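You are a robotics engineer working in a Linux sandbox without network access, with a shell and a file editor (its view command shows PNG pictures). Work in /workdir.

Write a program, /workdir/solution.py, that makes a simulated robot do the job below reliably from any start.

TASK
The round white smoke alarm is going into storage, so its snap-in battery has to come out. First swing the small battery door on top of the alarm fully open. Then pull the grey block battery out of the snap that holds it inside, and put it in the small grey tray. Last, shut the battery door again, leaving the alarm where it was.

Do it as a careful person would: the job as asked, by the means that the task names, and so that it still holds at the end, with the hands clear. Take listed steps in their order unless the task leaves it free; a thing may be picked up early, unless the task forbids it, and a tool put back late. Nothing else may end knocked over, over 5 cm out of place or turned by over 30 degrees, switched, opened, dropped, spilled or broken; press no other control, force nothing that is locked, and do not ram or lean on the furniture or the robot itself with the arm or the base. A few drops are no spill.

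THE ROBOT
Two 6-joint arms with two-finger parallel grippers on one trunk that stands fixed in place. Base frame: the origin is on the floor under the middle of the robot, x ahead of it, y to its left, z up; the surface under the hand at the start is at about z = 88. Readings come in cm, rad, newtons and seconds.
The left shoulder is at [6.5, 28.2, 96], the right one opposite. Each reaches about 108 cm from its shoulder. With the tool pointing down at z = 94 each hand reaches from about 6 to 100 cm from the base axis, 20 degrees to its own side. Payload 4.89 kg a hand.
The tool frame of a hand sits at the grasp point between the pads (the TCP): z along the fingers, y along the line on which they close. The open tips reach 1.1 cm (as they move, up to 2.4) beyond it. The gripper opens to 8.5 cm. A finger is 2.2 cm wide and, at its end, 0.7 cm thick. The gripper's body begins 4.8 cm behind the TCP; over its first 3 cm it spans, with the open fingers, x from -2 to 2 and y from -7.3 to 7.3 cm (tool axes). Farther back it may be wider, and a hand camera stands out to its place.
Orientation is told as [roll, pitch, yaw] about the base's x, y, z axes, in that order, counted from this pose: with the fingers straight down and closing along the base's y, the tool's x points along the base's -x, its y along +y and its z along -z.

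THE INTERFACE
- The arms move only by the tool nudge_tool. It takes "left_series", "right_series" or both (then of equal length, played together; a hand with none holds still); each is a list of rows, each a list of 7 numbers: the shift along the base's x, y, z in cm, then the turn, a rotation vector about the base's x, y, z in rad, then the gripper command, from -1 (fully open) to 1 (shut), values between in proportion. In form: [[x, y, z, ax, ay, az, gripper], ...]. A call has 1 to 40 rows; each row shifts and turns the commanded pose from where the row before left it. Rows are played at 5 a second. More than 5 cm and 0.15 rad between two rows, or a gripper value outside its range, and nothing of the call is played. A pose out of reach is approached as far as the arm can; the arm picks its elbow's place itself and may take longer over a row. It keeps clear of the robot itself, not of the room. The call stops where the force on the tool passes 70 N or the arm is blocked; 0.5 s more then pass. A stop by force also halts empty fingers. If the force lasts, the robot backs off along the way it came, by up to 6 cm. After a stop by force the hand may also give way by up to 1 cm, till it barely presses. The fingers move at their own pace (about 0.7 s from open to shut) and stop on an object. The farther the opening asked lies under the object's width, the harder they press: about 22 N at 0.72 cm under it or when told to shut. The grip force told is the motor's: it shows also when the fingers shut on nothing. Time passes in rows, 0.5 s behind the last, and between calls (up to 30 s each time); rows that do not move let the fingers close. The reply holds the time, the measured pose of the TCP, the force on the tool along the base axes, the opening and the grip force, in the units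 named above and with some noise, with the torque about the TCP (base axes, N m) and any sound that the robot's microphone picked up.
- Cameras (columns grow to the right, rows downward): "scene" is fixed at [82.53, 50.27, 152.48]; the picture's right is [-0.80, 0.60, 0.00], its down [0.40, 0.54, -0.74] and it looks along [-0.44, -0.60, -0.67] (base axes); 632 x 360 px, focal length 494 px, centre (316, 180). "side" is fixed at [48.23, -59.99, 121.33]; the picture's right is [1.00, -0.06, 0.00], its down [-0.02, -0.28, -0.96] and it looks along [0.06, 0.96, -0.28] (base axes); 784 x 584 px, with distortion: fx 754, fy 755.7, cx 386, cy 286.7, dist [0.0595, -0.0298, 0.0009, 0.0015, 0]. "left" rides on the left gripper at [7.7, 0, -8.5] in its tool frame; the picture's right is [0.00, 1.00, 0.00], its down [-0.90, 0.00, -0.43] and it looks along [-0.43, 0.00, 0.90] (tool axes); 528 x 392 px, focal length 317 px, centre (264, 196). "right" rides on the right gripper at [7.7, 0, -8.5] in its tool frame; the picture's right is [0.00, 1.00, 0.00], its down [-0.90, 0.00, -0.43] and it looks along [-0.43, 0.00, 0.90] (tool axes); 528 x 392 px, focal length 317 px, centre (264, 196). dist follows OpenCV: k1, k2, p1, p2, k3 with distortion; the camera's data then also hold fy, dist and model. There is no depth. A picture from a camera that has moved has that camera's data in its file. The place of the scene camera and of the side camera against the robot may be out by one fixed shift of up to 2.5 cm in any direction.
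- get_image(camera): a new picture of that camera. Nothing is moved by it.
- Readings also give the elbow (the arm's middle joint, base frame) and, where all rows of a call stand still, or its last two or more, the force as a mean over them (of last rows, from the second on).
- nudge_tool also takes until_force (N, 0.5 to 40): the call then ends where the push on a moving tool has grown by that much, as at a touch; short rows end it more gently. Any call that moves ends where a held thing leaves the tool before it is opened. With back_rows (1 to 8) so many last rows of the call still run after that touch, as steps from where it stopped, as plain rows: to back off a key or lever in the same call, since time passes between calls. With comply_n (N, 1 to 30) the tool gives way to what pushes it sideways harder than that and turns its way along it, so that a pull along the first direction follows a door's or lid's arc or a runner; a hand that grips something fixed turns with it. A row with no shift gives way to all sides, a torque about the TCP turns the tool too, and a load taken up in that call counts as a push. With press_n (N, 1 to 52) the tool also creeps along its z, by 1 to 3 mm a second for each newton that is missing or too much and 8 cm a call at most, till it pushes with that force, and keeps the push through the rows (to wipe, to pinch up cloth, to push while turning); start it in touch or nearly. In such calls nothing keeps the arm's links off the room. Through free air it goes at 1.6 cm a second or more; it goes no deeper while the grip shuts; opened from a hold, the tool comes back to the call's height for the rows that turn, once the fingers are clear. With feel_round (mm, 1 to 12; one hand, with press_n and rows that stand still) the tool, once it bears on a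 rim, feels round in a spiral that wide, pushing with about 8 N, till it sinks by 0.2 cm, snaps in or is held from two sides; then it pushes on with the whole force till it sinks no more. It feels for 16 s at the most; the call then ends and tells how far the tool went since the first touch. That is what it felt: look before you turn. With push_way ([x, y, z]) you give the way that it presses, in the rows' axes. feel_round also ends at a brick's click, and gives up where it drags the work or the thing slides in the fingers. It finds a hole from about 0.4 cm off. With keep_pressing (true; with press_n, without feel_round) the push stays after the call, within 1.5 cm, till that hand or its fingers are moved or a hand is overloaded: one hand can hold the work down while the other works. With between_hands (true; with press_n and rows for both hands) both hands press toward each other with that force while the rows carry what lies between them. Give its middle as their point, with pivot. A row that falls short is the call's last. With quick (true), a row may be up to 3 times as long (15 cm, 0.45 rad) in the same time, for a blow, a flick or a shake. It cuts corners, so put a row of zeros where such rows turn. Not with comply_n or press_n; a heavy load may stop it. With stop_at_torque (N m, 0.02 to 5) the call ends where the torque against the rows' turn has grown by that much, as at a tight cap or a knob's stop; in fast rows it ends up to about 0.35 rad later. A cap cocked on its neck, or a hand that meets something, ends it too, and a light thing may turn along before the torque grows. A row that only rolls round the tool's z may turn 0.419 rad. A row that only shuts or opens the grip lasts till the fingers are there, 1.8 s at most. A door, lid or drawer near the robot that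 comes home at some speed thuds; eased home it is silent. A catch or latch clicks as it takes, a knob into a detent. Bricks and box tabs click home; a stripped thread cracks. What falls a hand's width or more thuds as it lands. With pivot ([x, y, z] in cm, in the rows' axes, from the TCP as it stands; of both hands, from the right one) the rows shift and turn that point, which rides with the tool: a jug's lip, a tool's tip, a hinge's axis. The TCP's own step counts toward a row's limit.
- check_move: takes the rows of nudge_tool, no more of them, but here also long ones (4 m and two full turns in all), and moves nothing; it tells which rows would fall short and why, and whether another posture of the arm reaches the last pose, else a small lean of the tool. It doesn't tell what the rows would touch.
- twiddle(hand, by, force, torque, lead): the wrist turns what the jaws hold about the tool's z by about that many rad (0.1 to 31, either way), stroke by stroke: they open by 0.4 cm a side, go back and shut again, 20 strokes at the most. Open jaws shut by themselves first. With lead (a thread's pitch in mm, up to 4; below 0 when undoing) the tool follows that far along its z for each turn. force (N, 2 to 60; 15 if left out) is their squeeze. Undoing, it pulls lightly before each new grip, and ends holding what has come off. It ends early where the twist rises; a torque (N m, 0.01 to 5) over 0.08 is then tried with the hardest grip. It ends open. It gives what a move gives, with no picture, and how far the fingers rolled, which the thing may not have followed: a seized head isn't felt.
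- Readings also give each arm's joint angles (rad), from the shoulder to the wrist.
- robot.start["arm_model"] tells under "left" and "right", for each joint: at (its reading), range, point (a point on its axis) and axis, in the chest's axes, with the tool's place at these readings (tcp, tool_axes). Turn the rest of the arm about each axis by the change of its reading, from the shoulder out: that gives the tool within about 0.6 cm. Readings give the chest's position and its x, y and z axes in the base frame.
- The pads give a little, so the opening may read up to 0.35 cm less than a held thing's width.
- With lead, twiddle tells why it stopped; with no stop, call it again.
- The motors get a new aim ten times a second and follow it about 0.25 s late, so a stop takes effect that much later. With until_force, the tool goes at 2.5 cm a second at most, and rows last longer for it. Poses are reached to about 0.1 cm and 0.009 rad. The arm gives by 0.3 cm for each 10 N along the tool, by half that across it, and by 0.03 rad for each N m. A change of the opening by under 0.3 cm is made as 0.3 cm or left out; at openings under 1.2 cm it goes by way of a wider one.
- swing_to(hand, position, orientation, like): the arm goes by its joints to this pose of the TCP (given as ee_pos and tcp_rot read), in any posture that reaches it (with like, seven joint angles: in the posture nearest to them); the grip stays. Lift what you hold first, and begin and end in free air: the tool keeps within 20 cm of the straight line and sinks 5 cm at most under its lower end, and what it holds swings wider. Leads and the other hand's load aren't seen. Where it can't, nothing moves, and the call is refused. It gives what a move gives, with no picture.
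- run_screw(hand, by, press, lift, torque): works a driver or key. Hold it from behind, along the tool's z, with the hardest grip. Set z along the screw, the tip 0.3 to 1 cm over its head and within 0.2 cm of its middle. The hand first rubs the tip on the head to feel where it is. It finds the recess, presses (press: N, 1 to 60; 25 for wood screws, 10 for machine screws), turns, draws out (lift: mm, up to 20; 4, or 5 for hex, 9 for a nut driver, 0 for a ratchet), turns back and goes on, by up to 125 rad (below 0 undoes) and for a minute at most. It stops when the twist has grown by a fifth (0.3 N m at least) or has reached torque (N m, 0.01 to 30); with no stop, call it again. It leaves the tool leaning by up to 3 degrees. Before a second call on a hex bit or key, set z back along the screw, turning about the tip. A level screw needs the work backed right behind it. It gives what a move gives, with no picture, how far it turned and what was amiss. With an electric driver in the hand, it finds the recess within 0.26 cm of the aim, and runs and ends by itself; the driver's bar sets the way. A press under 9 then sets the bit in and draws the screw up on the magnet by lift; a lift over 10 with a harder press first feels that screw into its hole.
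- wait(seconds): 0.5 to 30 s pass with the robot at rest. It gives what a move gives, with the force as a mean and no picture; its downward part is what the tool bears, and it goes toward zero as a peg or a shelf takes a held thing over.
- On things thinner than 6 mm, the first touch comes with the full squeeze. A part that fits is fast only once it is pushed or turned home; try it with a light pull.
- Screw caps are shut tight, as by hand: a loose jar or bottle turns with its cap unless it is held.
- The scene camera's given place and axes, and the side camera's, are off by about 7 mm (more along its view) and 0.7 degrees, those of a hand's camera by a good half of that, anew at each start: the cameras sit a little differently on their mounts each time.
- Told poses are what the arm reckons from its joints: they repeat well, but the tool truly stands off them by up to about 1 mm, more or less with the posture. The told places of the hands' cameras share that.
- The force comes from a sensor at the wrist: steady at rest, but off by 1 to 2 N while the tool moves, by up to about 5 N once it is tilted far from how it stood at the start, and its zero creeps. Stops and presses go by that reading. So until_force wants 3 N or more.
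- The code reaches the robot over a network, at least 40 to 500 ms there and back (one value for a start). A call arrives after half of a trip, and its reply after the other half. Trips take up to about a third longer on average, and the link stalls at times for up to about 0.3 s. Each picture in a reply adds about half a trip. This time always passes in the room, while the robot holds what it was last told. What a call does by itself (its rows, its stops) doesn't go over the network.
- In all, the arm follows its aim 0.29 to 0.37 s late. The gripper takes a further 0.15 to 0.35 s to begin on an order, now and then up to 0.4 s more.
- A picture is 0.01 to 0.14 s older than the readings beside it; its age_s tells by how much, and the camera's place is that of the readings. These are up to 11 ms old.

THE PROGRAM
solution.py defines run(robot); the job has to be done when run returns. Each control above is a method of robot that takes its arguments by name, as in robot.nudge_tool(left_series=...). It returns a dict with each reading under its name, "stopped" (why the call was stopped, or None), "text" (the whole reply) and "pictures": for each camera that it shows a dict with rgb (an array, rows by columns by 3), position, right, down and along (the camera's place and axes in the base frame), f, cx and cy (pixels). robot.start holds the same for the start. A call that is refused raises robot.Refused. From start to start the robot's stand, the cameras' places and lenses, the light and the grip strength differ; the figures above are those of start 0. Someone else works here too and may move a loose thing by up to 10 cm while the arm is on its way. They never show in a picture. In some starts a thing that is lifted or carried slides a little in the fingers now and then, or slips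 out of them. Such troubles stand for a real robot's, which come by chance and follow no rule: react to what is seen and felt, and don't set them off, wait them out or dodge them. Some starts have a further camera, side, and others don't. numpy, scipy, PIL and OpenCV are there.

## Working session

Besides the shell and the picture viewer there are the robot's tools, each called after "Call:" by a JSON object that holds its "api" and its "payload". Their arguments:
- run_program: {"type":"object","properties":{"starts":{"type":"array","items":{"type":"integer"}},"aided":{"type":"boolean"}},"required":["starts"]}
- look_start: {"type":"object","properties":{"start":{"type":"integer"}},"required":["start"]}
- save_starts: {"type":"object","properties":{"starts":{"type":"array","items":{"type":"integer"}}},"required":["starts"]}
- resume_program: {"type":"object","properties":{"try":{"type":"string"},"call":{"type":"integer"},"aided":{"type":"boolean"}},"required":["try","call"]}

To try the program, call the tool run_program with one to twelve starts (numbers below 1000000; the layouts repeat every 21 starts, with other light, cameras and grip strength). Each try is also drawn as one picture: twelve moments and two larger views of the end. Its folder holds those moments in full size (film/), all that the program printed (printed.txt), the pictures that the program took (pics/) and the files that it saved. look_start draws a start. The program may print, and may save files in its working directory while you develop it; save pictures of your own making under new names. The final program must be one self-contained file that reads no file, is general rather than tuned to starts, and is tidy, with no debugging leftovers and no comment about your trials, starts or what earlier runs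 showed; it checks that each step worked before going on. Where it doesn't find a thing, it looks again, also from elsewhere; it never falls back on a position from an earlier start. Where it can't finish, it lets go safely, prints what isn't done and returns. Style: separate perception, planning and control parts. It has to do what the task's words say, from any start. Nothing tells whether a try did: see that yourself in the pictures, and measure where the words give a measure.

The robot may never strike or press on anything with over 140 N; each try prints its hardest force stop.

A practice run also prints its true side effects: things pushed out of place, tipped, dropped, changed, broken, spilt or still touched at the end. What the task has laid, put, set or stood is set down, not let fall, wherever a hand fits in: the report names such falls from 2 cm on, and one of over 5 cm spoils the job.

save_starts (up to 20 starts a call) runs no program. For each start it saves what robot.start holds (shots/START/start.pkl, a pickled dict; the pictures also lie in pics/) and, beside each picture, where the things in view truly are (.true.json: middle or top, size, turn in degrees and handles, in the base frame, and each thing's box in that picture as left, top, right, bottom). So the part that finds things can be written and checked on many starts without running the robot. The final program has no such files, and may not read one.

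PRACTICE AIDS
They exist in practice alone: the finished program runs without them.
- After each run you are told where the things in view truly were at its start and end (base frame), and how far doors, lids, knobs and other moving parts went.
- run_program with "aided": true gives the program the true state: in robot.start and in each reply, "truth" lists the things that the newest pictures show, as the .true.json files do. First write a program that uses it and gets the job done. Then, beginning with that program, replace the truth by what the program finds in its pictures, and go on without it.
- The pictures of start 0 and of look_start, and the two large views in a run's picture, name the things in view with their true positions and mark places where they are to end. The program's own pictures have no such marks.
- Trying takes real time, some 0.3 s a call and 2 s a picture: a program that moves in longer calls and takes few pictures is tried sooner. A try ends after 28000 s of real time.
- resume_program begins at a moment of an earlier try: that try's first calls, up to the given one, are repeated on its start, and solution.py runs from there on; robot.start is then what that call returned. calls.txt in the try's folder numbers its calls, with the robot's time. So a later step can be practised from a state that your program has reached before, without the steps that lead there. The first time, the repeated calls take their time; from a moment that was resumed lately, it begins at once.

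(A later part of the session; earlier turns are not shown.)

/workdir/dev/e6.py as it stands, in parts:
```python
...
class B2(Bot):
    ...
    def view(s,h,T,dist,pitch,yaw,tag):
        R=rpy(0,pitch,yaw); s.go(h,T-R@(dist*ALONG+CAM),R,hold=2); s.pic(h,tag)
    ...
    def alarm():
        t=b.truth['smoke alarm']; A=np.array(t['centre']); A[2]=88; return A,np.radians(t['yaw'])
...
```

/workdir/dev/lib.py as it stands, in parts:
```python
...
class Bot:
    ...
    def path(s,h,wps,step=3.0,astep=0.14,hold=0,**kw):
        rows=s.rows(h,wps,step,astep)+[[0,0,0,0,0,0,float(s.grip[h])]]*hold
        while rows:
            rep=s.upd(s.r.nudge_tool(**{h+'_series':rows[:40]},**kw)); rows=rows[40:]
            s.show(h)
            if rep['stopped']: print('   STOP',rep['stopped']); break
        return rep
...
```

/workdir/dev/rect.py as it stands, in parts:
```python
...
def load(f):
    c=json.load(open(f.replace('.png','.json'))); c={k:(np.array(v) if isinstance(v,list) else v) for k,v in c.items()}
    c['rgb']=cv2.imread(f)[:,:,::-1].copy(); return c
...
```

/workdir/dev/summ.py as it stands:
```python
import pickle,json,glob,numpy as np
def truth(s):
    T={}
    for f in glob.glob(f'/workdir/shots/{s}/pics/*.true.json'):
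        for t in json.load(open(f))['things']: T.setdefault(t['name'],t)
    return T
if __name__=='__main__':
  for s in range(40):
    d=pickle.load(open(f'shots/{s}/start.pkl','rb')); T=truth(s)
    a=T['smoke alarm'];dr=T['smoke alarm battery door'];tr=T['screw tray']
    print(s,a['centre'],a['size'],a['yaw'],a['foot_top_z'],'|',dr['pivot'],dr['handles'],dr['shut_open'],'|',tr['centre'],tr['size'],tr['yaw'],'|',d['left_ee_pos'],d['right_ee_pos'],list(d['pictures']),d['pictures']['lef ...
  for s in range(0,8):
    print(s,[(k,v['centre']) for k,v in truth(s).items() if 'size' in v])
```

```bash
cd /workdir; for s in 4 5; do echo == $s; sed -n '7,22p' runs/009_start$s/log.txt | sed -e 's/bat=.*0 \[/[/' | cut -c1-190 | sed -n '3,14p'; done; for d in runs/00[89]*; do echo $d $(grep -n heard $d/log.txt | sed -e 's/p=.*gf=/gf=/' -e 's/door.*\[.heard/heard/'); done
```

```text
== 4
t=23.3 left p=[74.02, 7.08, 93.9] r=[-0.002, -0.597, 0.005] F=[0.4, -0.5, 0.2] gap=6.2 gf=17.0 door=0.2 alarm=[73.0, 7.0, 90.5] 0.0 0 bat=None None None []
t=26.1 left p=[75.11, 7.0, 95.78] r=[0.0, 0.099, -0.002] F=[-0.3, -0.6, 0.7] gap=6.2 gf=17.4 door=39.3 alarm=[73.0, 7.0, 90.6] 0.0 0 bat=None None None []
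t=27.9 left p=[75.12, 7.0, 95.78] r=[0.0, 0.099, -0.002] F=[-0.2, -0.2, 0.0] gap=7.96 gf=0.2 door=39.3 alarm=[73.0, 7.0, 90.5] 0.0 0 bat=None None None []
t=29.7 left p=[74.36, 6.97, 95.45] r=[0.0, -0.606, -0.003] F=[0.8, -1.0, -0.2] gap=7.96 gf=0.0 door=39.3 alarm=[73.0, 7.0, 90.5] 0.0 0 bat=None None None []
t=31.9 left p=[74.18, 6.92, 95.6] r=[0.002, -0.597, 0.002] F=[0.8, -0.4, -0.2] gap=6.2 gf=17.0 door=39.3 alarm=[72.9, 6.9, 90.5] 0.0 0 bat=None None None []
t=34.7 left p=[76.42, 7.11, 96.92] r=[0.0, 0.105, 0.003] F=[-1.0, 0.1, 3.5] gap=6.2 gf=17.8 door=77.9 alarm=[73.0, 7.1, 90.5] 0.0 0 bat=None None None []
t=36.5 left p=[76.5, 7.08, 96.83] r=[-0.003, 0.096, 0.004] F=[-0.6, -0.2, 0.2] gap=7.96 gf=0.0 door=77.7 alarm=[73.1, 7.1, 90.5] 0.0 0 bat=None None None []
t=38.4 left p=[75.41, 6.98, 96.63] r=[0.002, -0.597, -0.005] F=[0.5, -1.3, -0.3] gap=7.96 gf=0.1 door=77.7 alarm=[73.1, 7.1, 90.5] 0.0 0 bat=None None None []
t=40.5 left p=[75.53, 6.94, 96.67] r=[0.005, -0.599, -0.007] F=[0.6, -0.9, 2.3] gap=6.2 gf=17.4 door=77.0 alarm=[73.1, 7.0, 90.6] -1.0 0 bat=None None None []
t=43.3 left p=[78.19, 7.03, 96.99] r=[0.004, 0.131, 0.009] F=[-1.4, 0.1, 5.0] gap=6.2 gf=17.6 door=118.0 alarm=[73.1, 7.0, 90.5] 0.0 0 bat=None None None []
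t=46.0 left p=[78.19, 7.04, 96.99] r=[0.004, 0.131, 0.01] F=[-0.1, 0.0, 0.0] gap=7.96 gf=0.0 door=118.1 alarm=[73.0, 7.0, 90.5] 0.0 0 bat=None None None []
t=47.8 left p=[78.98, 6.99, 102.83] r=[0.0, 0.122, 0.009] F=[0.5, 0.0, 0.1] gap=8.51 gf=0.1 door=118.1 alarm=[73.0, 7.0, 90.5] 0.0 0 bat=None None None []
== 5
t=21.1 left p=[69.05, 7.0, 93.93] r=[0.0, -0.6, 0.0] F=[0.3, 2.2, 4.0] gap=6.21 gf=16.8 door=0.1 alarm=[68.0, 7.0, 90.5] 0.0 0 bat=None None None []
t=23.8 left p=[70.08, 7.04, 95.8] r=[0.003, 0.098, 0.005] F=[-0.9, 0.6, 1.4] gap=6.21 gf=18.0 door=38.7 alarm=[68.0, 7.0, 90.5] 0.0 0 bat=None None None []
t=25.8 left p=[70.07, 7.03, 95.71] r=[0.003, 0.098, 0.005] F=[-0.4, -0.1, -0.1] gap=7.97 gf=0.1 door=38.6 alarm=[68.0, 7.0, 90.5] 0.0 0 bat=None None None []
t=27.5 left p=[69.34, 6.94, 95.54] r=[0.004, -0.599, -0.001] F=[0.4, 1.3, 1.6] gap=7.97 gf=0.1 door=38.6 alarm=[68.0, 7.0, 90.5] 0.0 0 bat=None None None []
t=29.4 left p=[69.26, 6.98, 95.54] r=[0.005, -0.6, -0.003] F=[0.3, 1.1, 1.6] gap=6.21 gf=17.6 door=37.8 alarm=[68.0, 7.0, 90.5] 0.0 0 bat=None None None []
t=32.1 left p=[71.4, 7.06, 96.89] r=[-0.001, 0.099, 0.003] F=[-1.5, 0.5, 1.7] gap=6.21 gf=17.1 door=76.7 alarm=[68.1, 7.0, 90.5] 0.0 0 bat=None None None []
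t=33.8 left p=[71.4, 7.06, 96.84] r=[-0.001, 0.099, 0.003] F=[-0.5, -0.2, -0.1] gap=7.97 gf=0.1 door=76.6 alarm=[68.1, 7.0, 90.5] 0.0 0 bat=None None None []
t=35.5 left p=[70.52, 6.97, 96.65] r=[-0.004, -0.599, -0.003] F=[0.3, 1.0, 1.3] gap=7.97 gf=0.1 door=76.6 alarm=[68.1, 7.0, 90.5] 0.0 0 bat=None None None []
t=37.5 left p=[70.53, 7.01, 96.62] r=[-0.003, -0.604, 0.002] F=[0.1, 0.3, 3.6] gap=6.21 gf=17.3 door=76.0 alarm=[68.1, 7.0, 90.5] 0.0 0 bat=None None None []
t=40.3 left p=[73.08, 6.99, 97.01] r=[0.002, 0.129, -0.005] F=[0.0, 0.8, 3.5] gap=6.21 gf=17.2 door=117.3 alarm=[68.1, 7.0, 90.5] 0.0 0 bat=None None None []
t=42.0 left p=[73.14, 7.06, 96.86] r=[0.002, 0.129, -0.005] F=[-0.5, -0.1, 0.0] gap=7.97 gf=0.0 door=117.5 alarm=[68.1, 7.0, 90.5] 0.0 0 bat=None None None []
t=43.7 left p=[73.97, 6.97, 102.84] r=[0.002, 0.129, -0.005] F=[-0.8, 0.0, -0.5] gap=8.51 gf=0.1 door=117.5 alarm=[68.1, 7.0, 90.5] 0.0 0 bat=None None None []
runs/008_start1 36:t=101.8 right gf=44.4 heard: pop'] 59:t=160.3 left gf=0.1 heard: click']
runs/008_start2 36:t=93.0 right gf=22.2 heard: pop'] 58:t=147.2 left gf=21.2 heard: click']
runs/008_start3 32:t=91.0 left gf=26.0 heard: pop'] 59:t=164.8 left gf=0.1 heard: click']
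runs/009_start10 36:t=89.9 right gf=43.7 heard: pop'] 59:t=143.4 left gf=0.0 heard: click']
runs/009_start11 36:t=81.3 right gf=37.2 heard: pop'] 59:t=132.6 left gf=0.1 heard: click']
runs/009_start4 31:t=78.2 right gf=28.6 heard: pop'] 59:t=147.5 left gf=0.0 heard: click']
runs/009_start5 36:t=83.5 right gf=28.7 heard: pop'] 58:t=134.0 left gf=17.1 heard: click']
runs/009_start6 36:t=90.8 right gf=35.6 heard: pop'] 59:t=146.3 left gf=0.1 heard: click']
runs/009_start7 36:t=92.0 right gf=32.9 heard: pop'] 59:t=146.8 left gf=0.0 heard: click']
runs/009_start8 36:t=83.9 right gf=34.5 heard: pop'] 58:t=133.2 left gf=17.4 heard: click']
runs/009_start9 36:t=84.5 right gf=29.8 heard: pop'] 59:t=135.0 left gf=0.0 heard: click']
```

```bash
cd /workdir; cat > dev/p1_head.py <<'E'
"""Open a smoke alarm's battery door, move the battery to the tray and shut the door again.

The left hand works the door and holds the alarm down; the right hand moves the battery.
Lengths are in cm, angles in rad, forces in N.
"""
import itertools
import math
from dataclasses import dataclass

import cv2
import numpy as np
from scipy.optimize import least_squares, minimize
from scipy.spatial.transform import Rotation

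# ======================================================================================
# Shapes
# ======================================================================================

UP = np.array([0.0, 0.0, 1.0])
ROUGH_BENCH_Z = 88.0

# The alarm's frame has its origin under the alarm's middle and x toward the door's hinge.
FOOT_RADIUS, TOP_RADIUS, TOP_Z = 6.6, 5.9, 3.2
SLOT_ENDS_X, SLOT_YS, SLOT_WIDTH = (-4.6, -2.4), -1.0 + 0.8 * np.arange(6), 0.3
SLOTS_MIDDLE = np.array([-3.5, 1.0, TOP_Z + 0.05])
LAMP_XY, LAMP_RADIUS = (-0.5, 2.5), 0.45
KEY_XY, KEY_RADIUS, KEY_TOP_Z = (-1.2, -3.4), 1.1, 4.0
SEAT = np.array([2.4, 0.0, TOP_Z])
HINGE = np.array([4.2, 0.0, 5.2])

# The door is a hood over the battery; this is its box, from the hinge, when it is shut.
HOOD_LOW, HOOD_HIGH = np.array([-3.55, -3.1, -2.05]), np.array([0.0, 3.1, 0.1])
DOOR_WIDTH, DOOR_OPEN = 6.2, math.radians(120)

BATTERY_FLAT = (2.6, 4.6, 1.7)
BATTERY_WAYS_TO_LIE = (BATTERY_FLAT, (1.7, 4.6, 2.6), (1.7, 2.6, 4.6))
TRAY_SIZE, TRAY_WALL = (13.0, 9.0, 3.0), 0.3

FULL_GAP, FINGER_WIDTH, FINGER_THICKNESS = 8.5, 2.2, 0.7
CAMERA_IN_TOOL, CAMERA_SIGHT = np.array([7.7, 0.0, -8.5]), np.array([-0.43, 0.0, 0.903])
TOOL_DOWN = np.diag([-1.0, 1.0, -1.0])


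def turn(axes, angles):
    """Rotation matrix for turns about fixed axes, such as turn('y', 0.3)."""
    return Rotation.from_euler(axes, angles).as_matrix()


def wrap(angle, period=2 * math.pi):
    return (angle + period / 2) % period - period / 2


@dataclass(frozen=True)
class Place:
    """Where an upright thing stands: the middle of its foot and its turn about the vertical."""
    origin: np.ndarray
    yaw: float

    @property
    def axes(self):
        c, s = math.cos(self.yaw), math.sin(self.yaw)
        return np.array([[c, -s, 0.0], [s, c, 0.0], [0.0, 0.0, 1.0]])

    def world(self, points):
        return np.asarray(points, float) @ self.axes.T + self.origin

    def local(self, points):
        return (np.asarray(points, float) - self.origin) @ self.axes

    def shift_from(self, other):
        return float(np.linalg.norm((self.origin - other.origin)[:2]))


def box_corners(low, high):
    return np.array(list(itertools.product(*zip(low, high))), float)


def standing_box(size):
    """Lowest and highest corner of a box that stands on the origin."""
    return np.array(size) * [-0.5, -0.5, 0.0], np.array(size) * [0.5, 0.5, 1.0]


E
cat > dev/p2_perc.py <<'E'
# ======================================================================================
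# Perception
# ======================================================================================

class Picture:
    """A picture with its camera. It keeps two maps: log brightness ('light') and the log ratio
    of red to blue ('warmth'), in which grey things stand out from wood in sun and shade."""

    def __init__(self, data, mount_error=(0.0, 0.0, 0.0), finger_gap=None):
        self.axes = np.array([data["right"], data["down"], data["along"]], float)
        self.position = np.array(data["position"], float) + np.array(mount_error) @ self.axes
        self.focal = np.array([data["f"], data.get("fy", data["f"])], float)
        self.centre = np.array([data["cx"], data["cy"]], float) - 0.5
        self.distortion = data.get("dist")
        rgb = np.asarray(data["rgb"], np.float32) + 8.0
        soft = cv2.GaussianBlur(rgb, (0, 0), 1.0)
        self.light = np.log(cv2.GaussianBlur(rgb.mean(axis=2), (0, 0), 0.6))
        self.warmth = np.log(soft[..., 0] / soft[..., 2])
        if finger_gap is not None:
            self._hide_fingers(finger_gap)

    def _hide_fingers(self, gap):
        rows, columns = np.indices(self.light.shape)
        x = (columns - self.centre[0]) / self.focal[0]
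        y = (rows - self.centre[1]) / self.focal[1]
        hidden = (y > 0.14) & (np.abs(x) > 0.31) if gap > FULL_GAP - 0.3 else y > 0.09
        self.light[hidden] = self.warmth[hidden] = np.nan

    def project(self, points):
        """Pixels of points; not a number for those far outside the field of view."""
        seen = (points - self.position) @ self.axes.T
        flat = seen[..., :2] / np.maximum(seen[..., 2:], 1e-3)
        flat = np.where((np.abs(flat) > 1.5).any(axis=-1, keepdims=True), np.nan, flat)
        if self.distortion is not None:
            k1, k2, p1, p2, k3 = self.distortion[:5]
            x, y = flat[..., 0], flat[..., 1]
            r2 = x * x + y * y
            gain = 1 + r2 * (k1 + r2 * (k2 + r2 * k3))
            flat = np.stack([x * gain + 2 * p1 * x * y + p2 * (r2 + 2 * x * x),
                             y * gain + 2 * p2 * x * y + p1 * (r2 + 2 * y * y)], axis=-1)
        return flat * self.focal + self.centre

    def slide_to_height(self, points, z):
        """The points at height z that the camera sees in the same directions."""
        rays = points - self.position
        return self.position + rays * (z - self.position[2]) / rays[..., 2:]

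    @staticmethod
    def sample(image, pixels):
        """Values of a map at a two-dimensional array of pixels; not a number where unseen."""
        pixels = np.nan_to_num(pixels, nan=-9.0).astype(np.float32)
        return cv2.remap(image, pixels, None, cv2.INTER_LINEAR,
                         borderMode=cv2.BORDER_CONSTANT, borderValue=float("nan"))

    def plan_view(self, image, middle, reach, cell):
        """A map laid onto the level plane through middle, and the point of each cell."""
        x, y = square_grid(reach, cell)
        points = np.stack([x, y, np.zeros_like(x)], axis=-1) + middle
        return self.sample(image, self.project(points)), points


def square_grid(reach, cell, yaw=0.0):
    """Coordinates of the cells of a square about the origin, in axes turned by yaw."""
    steps = cell * np.arange(-round(reach / cell), round(reach / cell) + 1)
    x, y = np.meshgrid(steps, steps, indexing="ij")
    return x * math.cos(yaw) + y * math.sin(yaw), y * math.cos(yaw) - x * math.sin(yaw)


def correlate(image, kernel):
    return cv2.filter2D(image.astype(np.float32), -1, kernel.astype(np.float32),
                        borderType=cv2.BORDER_CONSTANT)


def alarm_face(yaw, cell):
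    """Log brightness of the alarm's top from above, and the part that the door never hides."""
    x, y = square_grid(TOP_RADIUS + 0.9, cell / 3, yaw)
    radius = np.hypot(x, y)
    face = np.where(radius < TOP_RADIUS, 0.0, -0.3)
    across = np.abs(y[..., None] - SLOT_YS).min(axis=-1)
    face[(across < SLOT_WIDTH / 2 + 0.02) & (x > SLOT_ENDS_X[0]) & (x < SLOT_ENDS_X[1])] = -1.3
    face[np.hypot(x - LAMP_XY[0], y - LAMP_XY[1]) < LAMP_RADIUS] = -0.8
    face[np.hypot(x - KEY_XY[0], y - KEY_XY[1]) < KEY_RADIUS] = -0.5
    mask = (radius < TOP_RADIUS + 0.9) & (x < 0.0)
    inner = slice(len(x) // 2 % 3, None, 3)
    return cv2.GaussianBlur(face, (0, 0), 2.0)[inner, inner], mask[inner, inner]


def spot_alarm(picture, near, reach, cell=0.15):
    """Rough place of the alarm within reach of a point on the bench: (likeness, place)."""
    plan, points = picture.plan_view(picture.light, near + TOP_Z * UP, reach + FOOT_RADIUS, cell)
    seen = np.isfinite(plan)
    if not seen.any():
        return 0.0, None
    plan = cv2.GaussianBlur(np.where(seen, plan - plan[seen].mean(), 0.0), (0, 0), 0.5)
    best = (0.0, None)
    for yaw in np.radians(np.arange(0, 360, 8)):
        face, mask = alarm_face(yaw, cell)
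        face = (face - face[mask].mean()) * mask
        weight = mask / mask.sum()
        spread = correlate(plan ** 2, weight) - correlate(plan, weight) ** 2
        likeness = correlate(plan, face * weight) / np.sqrt(
            (np.maximum(spread, 0.0) + 0.005) * (face ** 2 * weight).sum())
        peak = np.unravel_index(likeness.argmax(), likeness.shape)
        if likeness[peak] > best[0]:
            best = (float(likeness[peak]), Place(points[peak] - TOP_Z * UP, wrap(yaw)))
    return best


def slot_edges():
    """Points on the edges of the alarm's slots, and their normals from dark to bright."""
    edges = []
    for y, side in itertools.product(SLOT_YS, (-1, 1)):
        for x in np.linspace(SLOT_ENDS_X[0] + 0.3, SLOT_ENDS_X[1] - 0.3, 7):
            edges.append([[x, y + side * SLOT_WIDTH / 2, SLOTS_MIDDLE[2]], [0, side, 0]])
        edges.append([[SLOT_ENDS_X[side > 0], y, SLOTS_MIDDLE[2]], [side, 0, 0]])
    return np.array(edges, float).transpose(1, 0, 2)


def fit_alarm(picture, place):
    """Exact place of the alarm, its height included, from its slots; None if they don't fit."""
    points, normals = slot_edges()
    steps = np.linspace(-0.3, 0.3, 31)
    between = (steps[1:] + steps[:-1]) / 2
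    for _ in range(3):
        lines = place.world(points[:, None] + normals[:, None] * steps[:, None])
        rise = np.diff(np.exp(picture.sample(picture.light, picture.project(lines))), axis=1)
        if np.isnan(rise).any():
            return None
        weight = np.maximum(rise - 0.4 * rise.max(axis=1, keepdims=True), 0.0) + 1e-9
        found = place.world(points + normals * (weight @ between / weight.sum(axis=1))[:, None])

        def misfit(p):
            on_top = picture.slide_to_height(found, p[2] + SLOTS_MIDDLE[2])
            return ((Place(p[:3], p[3]).local(on_top) - points) * normals).sum(axis=1) - p[4]

        fit = least_squares(misfit, [*place.origin, place.yaw, 0.0], loss="soft_l1", f_scale=0.02)
        place = Place(fit.x[:3], fit.x[3])
    return place if np.percentile(np.abs(fit.fun), 80) < 0.04 else None


def settle_on_bench(picture, place, bench_z):
    """The alarm's place moved along the line of sight to the known height of the bench."""
    slots = place.world(SLOTS_MIDDLE)
    shift = picture.slide_to_height(slots, bench_z + SLOTS_MIDDLE[2]) - slots
    return Place(place.origin + shift, place.yaw)


def combine_views(pictures, places):
    """From views of the alarm from several sides: its place, the error of the camera's mount
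    (in the camera's axes) and the largest disagreement that is left between the views."""
    yaw = places[0].yaw + np.mean([wrap(place.yaw - places[0].yaw) for place in places])
    slots = np.concatenate([place.world(SLOTS_MIDDLE) for place in places])
    views = np.vstack([np.hstack([np.eye(3), -picture.axes.T]) for picture in pictures])
    small_error = np.hstack([np.zeros((3, 3)), 0.12 * np.eye(3)])
    solution = np.linalg.lstsq(np.vstack([views, small_error]), [*slots, 0, 0, 0], rcond=None)[0]
    place = Place(solution[:3] - turn("z", yaw) @ SLOTS_MIDDLE, yaw)
    return place, solution[3:], float(np.abs(views @ solution - slots).max())


def door_edge_support(picture, alarm, angle):
    """How clearly the picture shows the hood's visible edges with the door at this angle."""
    swing = turn("y", angle)
    eye = (alarm.local(picture.position) - HINGE) @ swing
    support = length = 0.0
    for a, b in itertools.combinations(box_corners(HOOD_LOW, HOOD_HIGH), 2):
        shared = a == b
        faces_camera = shared & np.where(a == HOOD_LOW, eye < a, eye > a)
        along_hinge = a[0] == b[0] == HOOD_HIGH[0] and not shared[1]
        if shared.sum() != 2 or along_hinge or not faces_camera.any():
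            continue
        line = picture.project(alarm.world(HINGE + np.linspace(a, b, 24)[2:-2] @ swing.T))
        span = np.linalg.norm(line[-1] - line[0])
        if not span > 3:
            continue
        normal = (line[-1] - line[0])[::-1] * [1, -1] / span
        pixels = line[:, None] + np.array([-1.3, 1.3])[:, None] * normal
        step = np.hypot(*(gain * np.median(np.diff(picture.sample(image, pixels)))
                          for image, gain in ((picture.light, 1), (picture.warmth, 2))))
        length += span
        if np.isfinite(step):
            support += span * step / (step + 0.1)
    return support / max(length, 1.0)


def measure_door(pictures, alarm):
    """The door's angle from pictures taken from the front and from the side."""
    angles = np.radians(np.arange(-2, 125, 1.0))
    support = [sum(door_edge_support(p, alarm, angle) for p in pictures) for angle in angles]
    return float(angles[np.argmax(support)])


def seat_is_filled(picture, alarm):
    """Whether the battery's seat is much darker than the alarm's top in front of it."""
    def brightness(middle):
        x, y = square_grid(0.6, 0.1)
        patch = np.stack([x, 2.5 * y, 0 * x], axis=-1) + middle
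        return np.median(picture.sample(picture.light, picture.project(alarm.world(patch))))

    return brightness([-1.3, 0.0, TOP_Z]) - brightness(SEAT + [-0.8, 0.0, 1.0])


def outline_support(picture, image, place, size, step, width):
    """Share of a box's outline across which a map rises outward by step; width is in pixels."""
    corners = picture.project(place.world(box_corners(*standing_box(size))))
    if np.isnan(corners).any():
        return 0.0
    start = cv2.convexHull(corners.astype(np.float32))[:, 0].astype(float)
    sides = np.roll(start, -1, axis=0) - start
    spans = np.linalg.norm(sides, axis=1) + 1e-6
    outward = (sides[:, ::-1] * [1, -1] / spans[:, None])[:, None]
    lines = start[:, None] + np.linspace(0.06, 0.94, 16)[:, None] * sides[:, None]
    rise = (picture.sample(image, lines + width * outward)
            - picture.sample(image, lines - width * outward))
    weight = np.isfinite(rise) * spans[:, None] / (16 * spans.sum())
    return float((np.tanh(np.nan_to_num(rise) / step) * weight).sum() / max(weight.sum(), 0.7))


def box_guesses(picture, image, size, near, reach, step, count):
    """Places near a point on a level surface where the map is low over a box's footprint."""
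    band = min(size[:2]) / 5
    cell = band / 3
    plan, points = picture.plan_view(image, near + size[2] / 2 * UP, reach + max(size), cell)
    seen = np.isfinite(plan)
    plan = np.nan_to_num(plan)

    def mean_over(kernel):
        share = correlate(seen, kernel / kernel.sum())
        total = correlate(plan, kernel / kernel.sum())
        return np.where(share > 0.3, total / np.maximum(share, 0.3), np.nan)

    yaws = np.radians(np.arange(0, 180, 10))
    scores = np.zeros((len(yaws), *plan.shape))
    for score, yaw in zip(scores, yaws):
        x, y = square_grid(math.hypot(*size[:2]) / 2 + band, cell, yaw)
        for out, along, depth, breadth in ((x, y, *size[:2]), (y, x, *size[1::-1])):
            for beyond in (out - depth / 2, -out - depth / 2):
                strip = (np.abs(along) < breadth / 2) & (np.abs(beyond) < band)
                rise = mean_over(strip & (beyond > 0)) - mean_over(strip & (beyond <= 0))
                score += np.tanh(np.nan_to_num(rise) / step)
    best = np.where(np.linalg.norm((points - near)[..., :2], axis=-1) < reach, scores.max(axis=0), 0)
    guesses = []
    while len(guesses) < count and best.max() > 1.0:
        peak = np.unravel_index(best.argmax(), best.shape)
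        guesses.append(Place(points[peak] - size[2] / 2 * UP, yaws[scores[:, *peak].argmax()]))
        best[np.linalg.norm(points - points[peak], axis=-1) < 3 * band] = 0
    return guesses


def find_boxes(picture, image, size, near, reach, step, count=4):
    """Boxes of this size standing at the height of near: a list of (support, place)."""
    boxes = []
    for guess in box_guesses(picture, image, size, near, reach, step, count):
        def moved(p):
            return Place(guess.origin + [p[0], p[1], 0], guess.yaw + 2 * p[2] / max(size))

        pixel = np.linalg.norm(guess.origin - picture.position) / picture.focal[0]
        p = np.zeros(3)
        for width, softness in ((min(size[:2]) / 8 / pixel, 2.0), (2.5, 2.0)):
            p = minimize(lambda q: -outline_support(picture, image, moved(q), size,
                                                    softness * step, width),
                         p, method="Nelder-Mead",
                         options={"initial_simplex": p + width * pixel * np.eye(4, 3),
                                  "xatol": 0.02, "fatol": 0.005, "maxfev": 120}).x
        boxes.append((outline_support(picture, image, moved(p), size, step, 3.0), moved(p)))
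    return boxes


def best_of(candidates):
    return max(candidates, key=lambda candidate: candidate[0], default=(0.0, None))


def find_tray(picture, near, reach):
    """The tray within reach of a point on the bench: (support, place)."""
    return best_of(find_boxes(picture, picture.warmth, TRAY_SIZE, near, reach, step=0.1))


E
cat > dev/t1.py <<'E'
import pickle,glob,sys,time,json,numpy as np
src=open('/workdir/dev/p1_head.py').read()+open('/workdir/dev/p2_perc.py').read()
open('/workdir/dev/perc.py','w').write(src)
sys.path.insert(0,'/workdir/dev')
from perc import *
from summ import truth
def tp(t): return Place(np.array([*t['centre'][:2],88.0]),np.radians(t['yaw']))
if __name__=='__main__':
  for f in sorted(glob.glob('runs/00[89]*/data.pkl')):
    D=pickle.load(open(f,'rb')); out=f.split('/')[1]
    for cam in('left','right'):
        ps=[];pl=[];sc=[]
        for d in D:
            if d['tag']=='cal' and d['cam']==cam:
                T=tp(d['truth']['smoke alarm']); p=Picture(d['pic'],finger_gap=8.5)
                t0=time.time(); s,g=spot_alarm(p,T.origin+[2,-3,0],10); t1=time.time(); g2=fit_alarm(p,g)
                if g2 is None: print('FAIL',f,cam,s,g); continue
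                ps.append(p);pl.append(g2);sc.append(round(s,2))
        P,m,r=combine_views(ps,pl)
        print(out,cam,sc,'err',np.round(P.origin-T.origin,2),round(np.degrees(P.yaw),1),'mount',np.round(m,2),'res',round(r,2))
  print(t1-t0)
E
python3 dev/t1.py
```

```text
008_start1 left [0.65, 0.59, 0.69, 0.54] err [ 0.03 -0.05 -0.06] 0.2 mount [-0.71 -0.21 -0.76] res 0.07
008_start1 right [0.74, 0.67, 0.72, 0.62] err [ 0.05 -0.07  0.07] 0.4 mount [-0.07  0.21 -0.03] res 0.02
008_start2 left [0.57, 0.55, 0.68, 0.57] err [ 0.02 -0.04  0.06] 0.2 mount [-0.73 -0.22  0.63] res 0.08
008_start2 right [0.63, 0.71, 0.69, 0.68] err [ 0.02 -0.01  0.17] 0.3 mount [-0.26 -0.31 -0.52] res 0.02
008_start3 left [0.63, 0.68, 0.67, 0.66] err [-0.04 -0.05 -0.  ] 0.0 mount [0.04 0.34 1.35] res 0.06
008_start3 right [0.66, 0.74, 0.65, 0.72] err [-0.05 -0.03  0.12] -0.2 mount [ 0.29 -0.53 -0.32] res 0.06
009_start10 left [0.57, 0.59, 0.71, 0.54] err [ 0.   -0.04  0.08] -0.3 mount [-0.04  0.04  0.84] res 0.04
009_start10 right [0.61, 0.63, 0.71, 0.66] err [0.04 0.04 0.08] 0.2 mount [ 0.07 -0.33 -0.26] res 0.03
009_start11 left [0.68, 0.65, 0.75, 0.64] err [ 0.02 -0.02 -0.05] 0.0 mount [-0.02 -0.33 -0.34] res 0.06
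009_start11 right [0.73, 0.72, 0.78, 0.68] err [-0.05 -0.02  0.04] -0.4 mount [ 0.09 -0.14 -0.03] res 0.15
009_start4 left [0.67, 0.73, 0.7, 0.64] err [-0.02  0.03 -0.05] -0.0 mount [-0.46 -0.22 -0.06] res 0.04
009_start4 right [0.67, 0.7, 0.72, 0.71] err [0.08 0.06 0.21] 0.5 mount [0.07 0.16 0.81] res 0.02
009_start5 left [0.6, 0.61, 0.65, 0.54] err [ 0.01 -0.    0.09] -0.5 mount [0.06 0.07 0.81] res 0.05
009_start5 right [0.6, 0.57, 0.63, 0.57] err [-0.06  0.03  0.24] -0.3 mount [0.42 0.15 0.72] res 0.04
009_start6 left [0.64, 0.62, 0.73, 0.56] err [-0.03 -0.01  0.06] 0.0 mount [ 0.04 -0.2  -0.04] res 0.05
009_start6 right [0.63, 0.61, 0.66, 0.55] err [-0.   -0.09  0.18] -0.5 mount [-0.12  0.02  0.53] res 0.04
009_start7 left [0.62, 0.65, 0.77, 0.59] err [ 0.04  0.   -0.  ] -0.4 mount [-0.01 -0.21  0.46] res 0.06
009_start7 right [0.66, 0.67, 0.71, 0.59] err [0.03 0.02 0.3 ] -0.1 mount [ 0.05 -0.27  0.5 ] res 0.05
009_start8 left [0.54, 0.59, 0.63, 0.55] err [ 0.01 -0.07  0.07] -0.1 mount [ 0.22 -0.05  1.2 ] res 0.04
009_start8 right [0.64, 0.74, 0.61, 0.68] err [-0.   -0.02  0.18] 0.1 mount [-0.05  0.15 -0.16] res 0.03
009_start9 left [0.47, 0.55, 0.5, 0.48] err [-0.06 -0.   -0.11] -0.3 mount [ 0.15  0.03 -0.61] res 0.03
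009_start9 right [0.57, 0.7, 0.57, 0.65] err [-0.03  0.03  0.1 ] -0.3 mount [-0.18 -0.12 -0.08] res 0.08
0.6044549942016602
```

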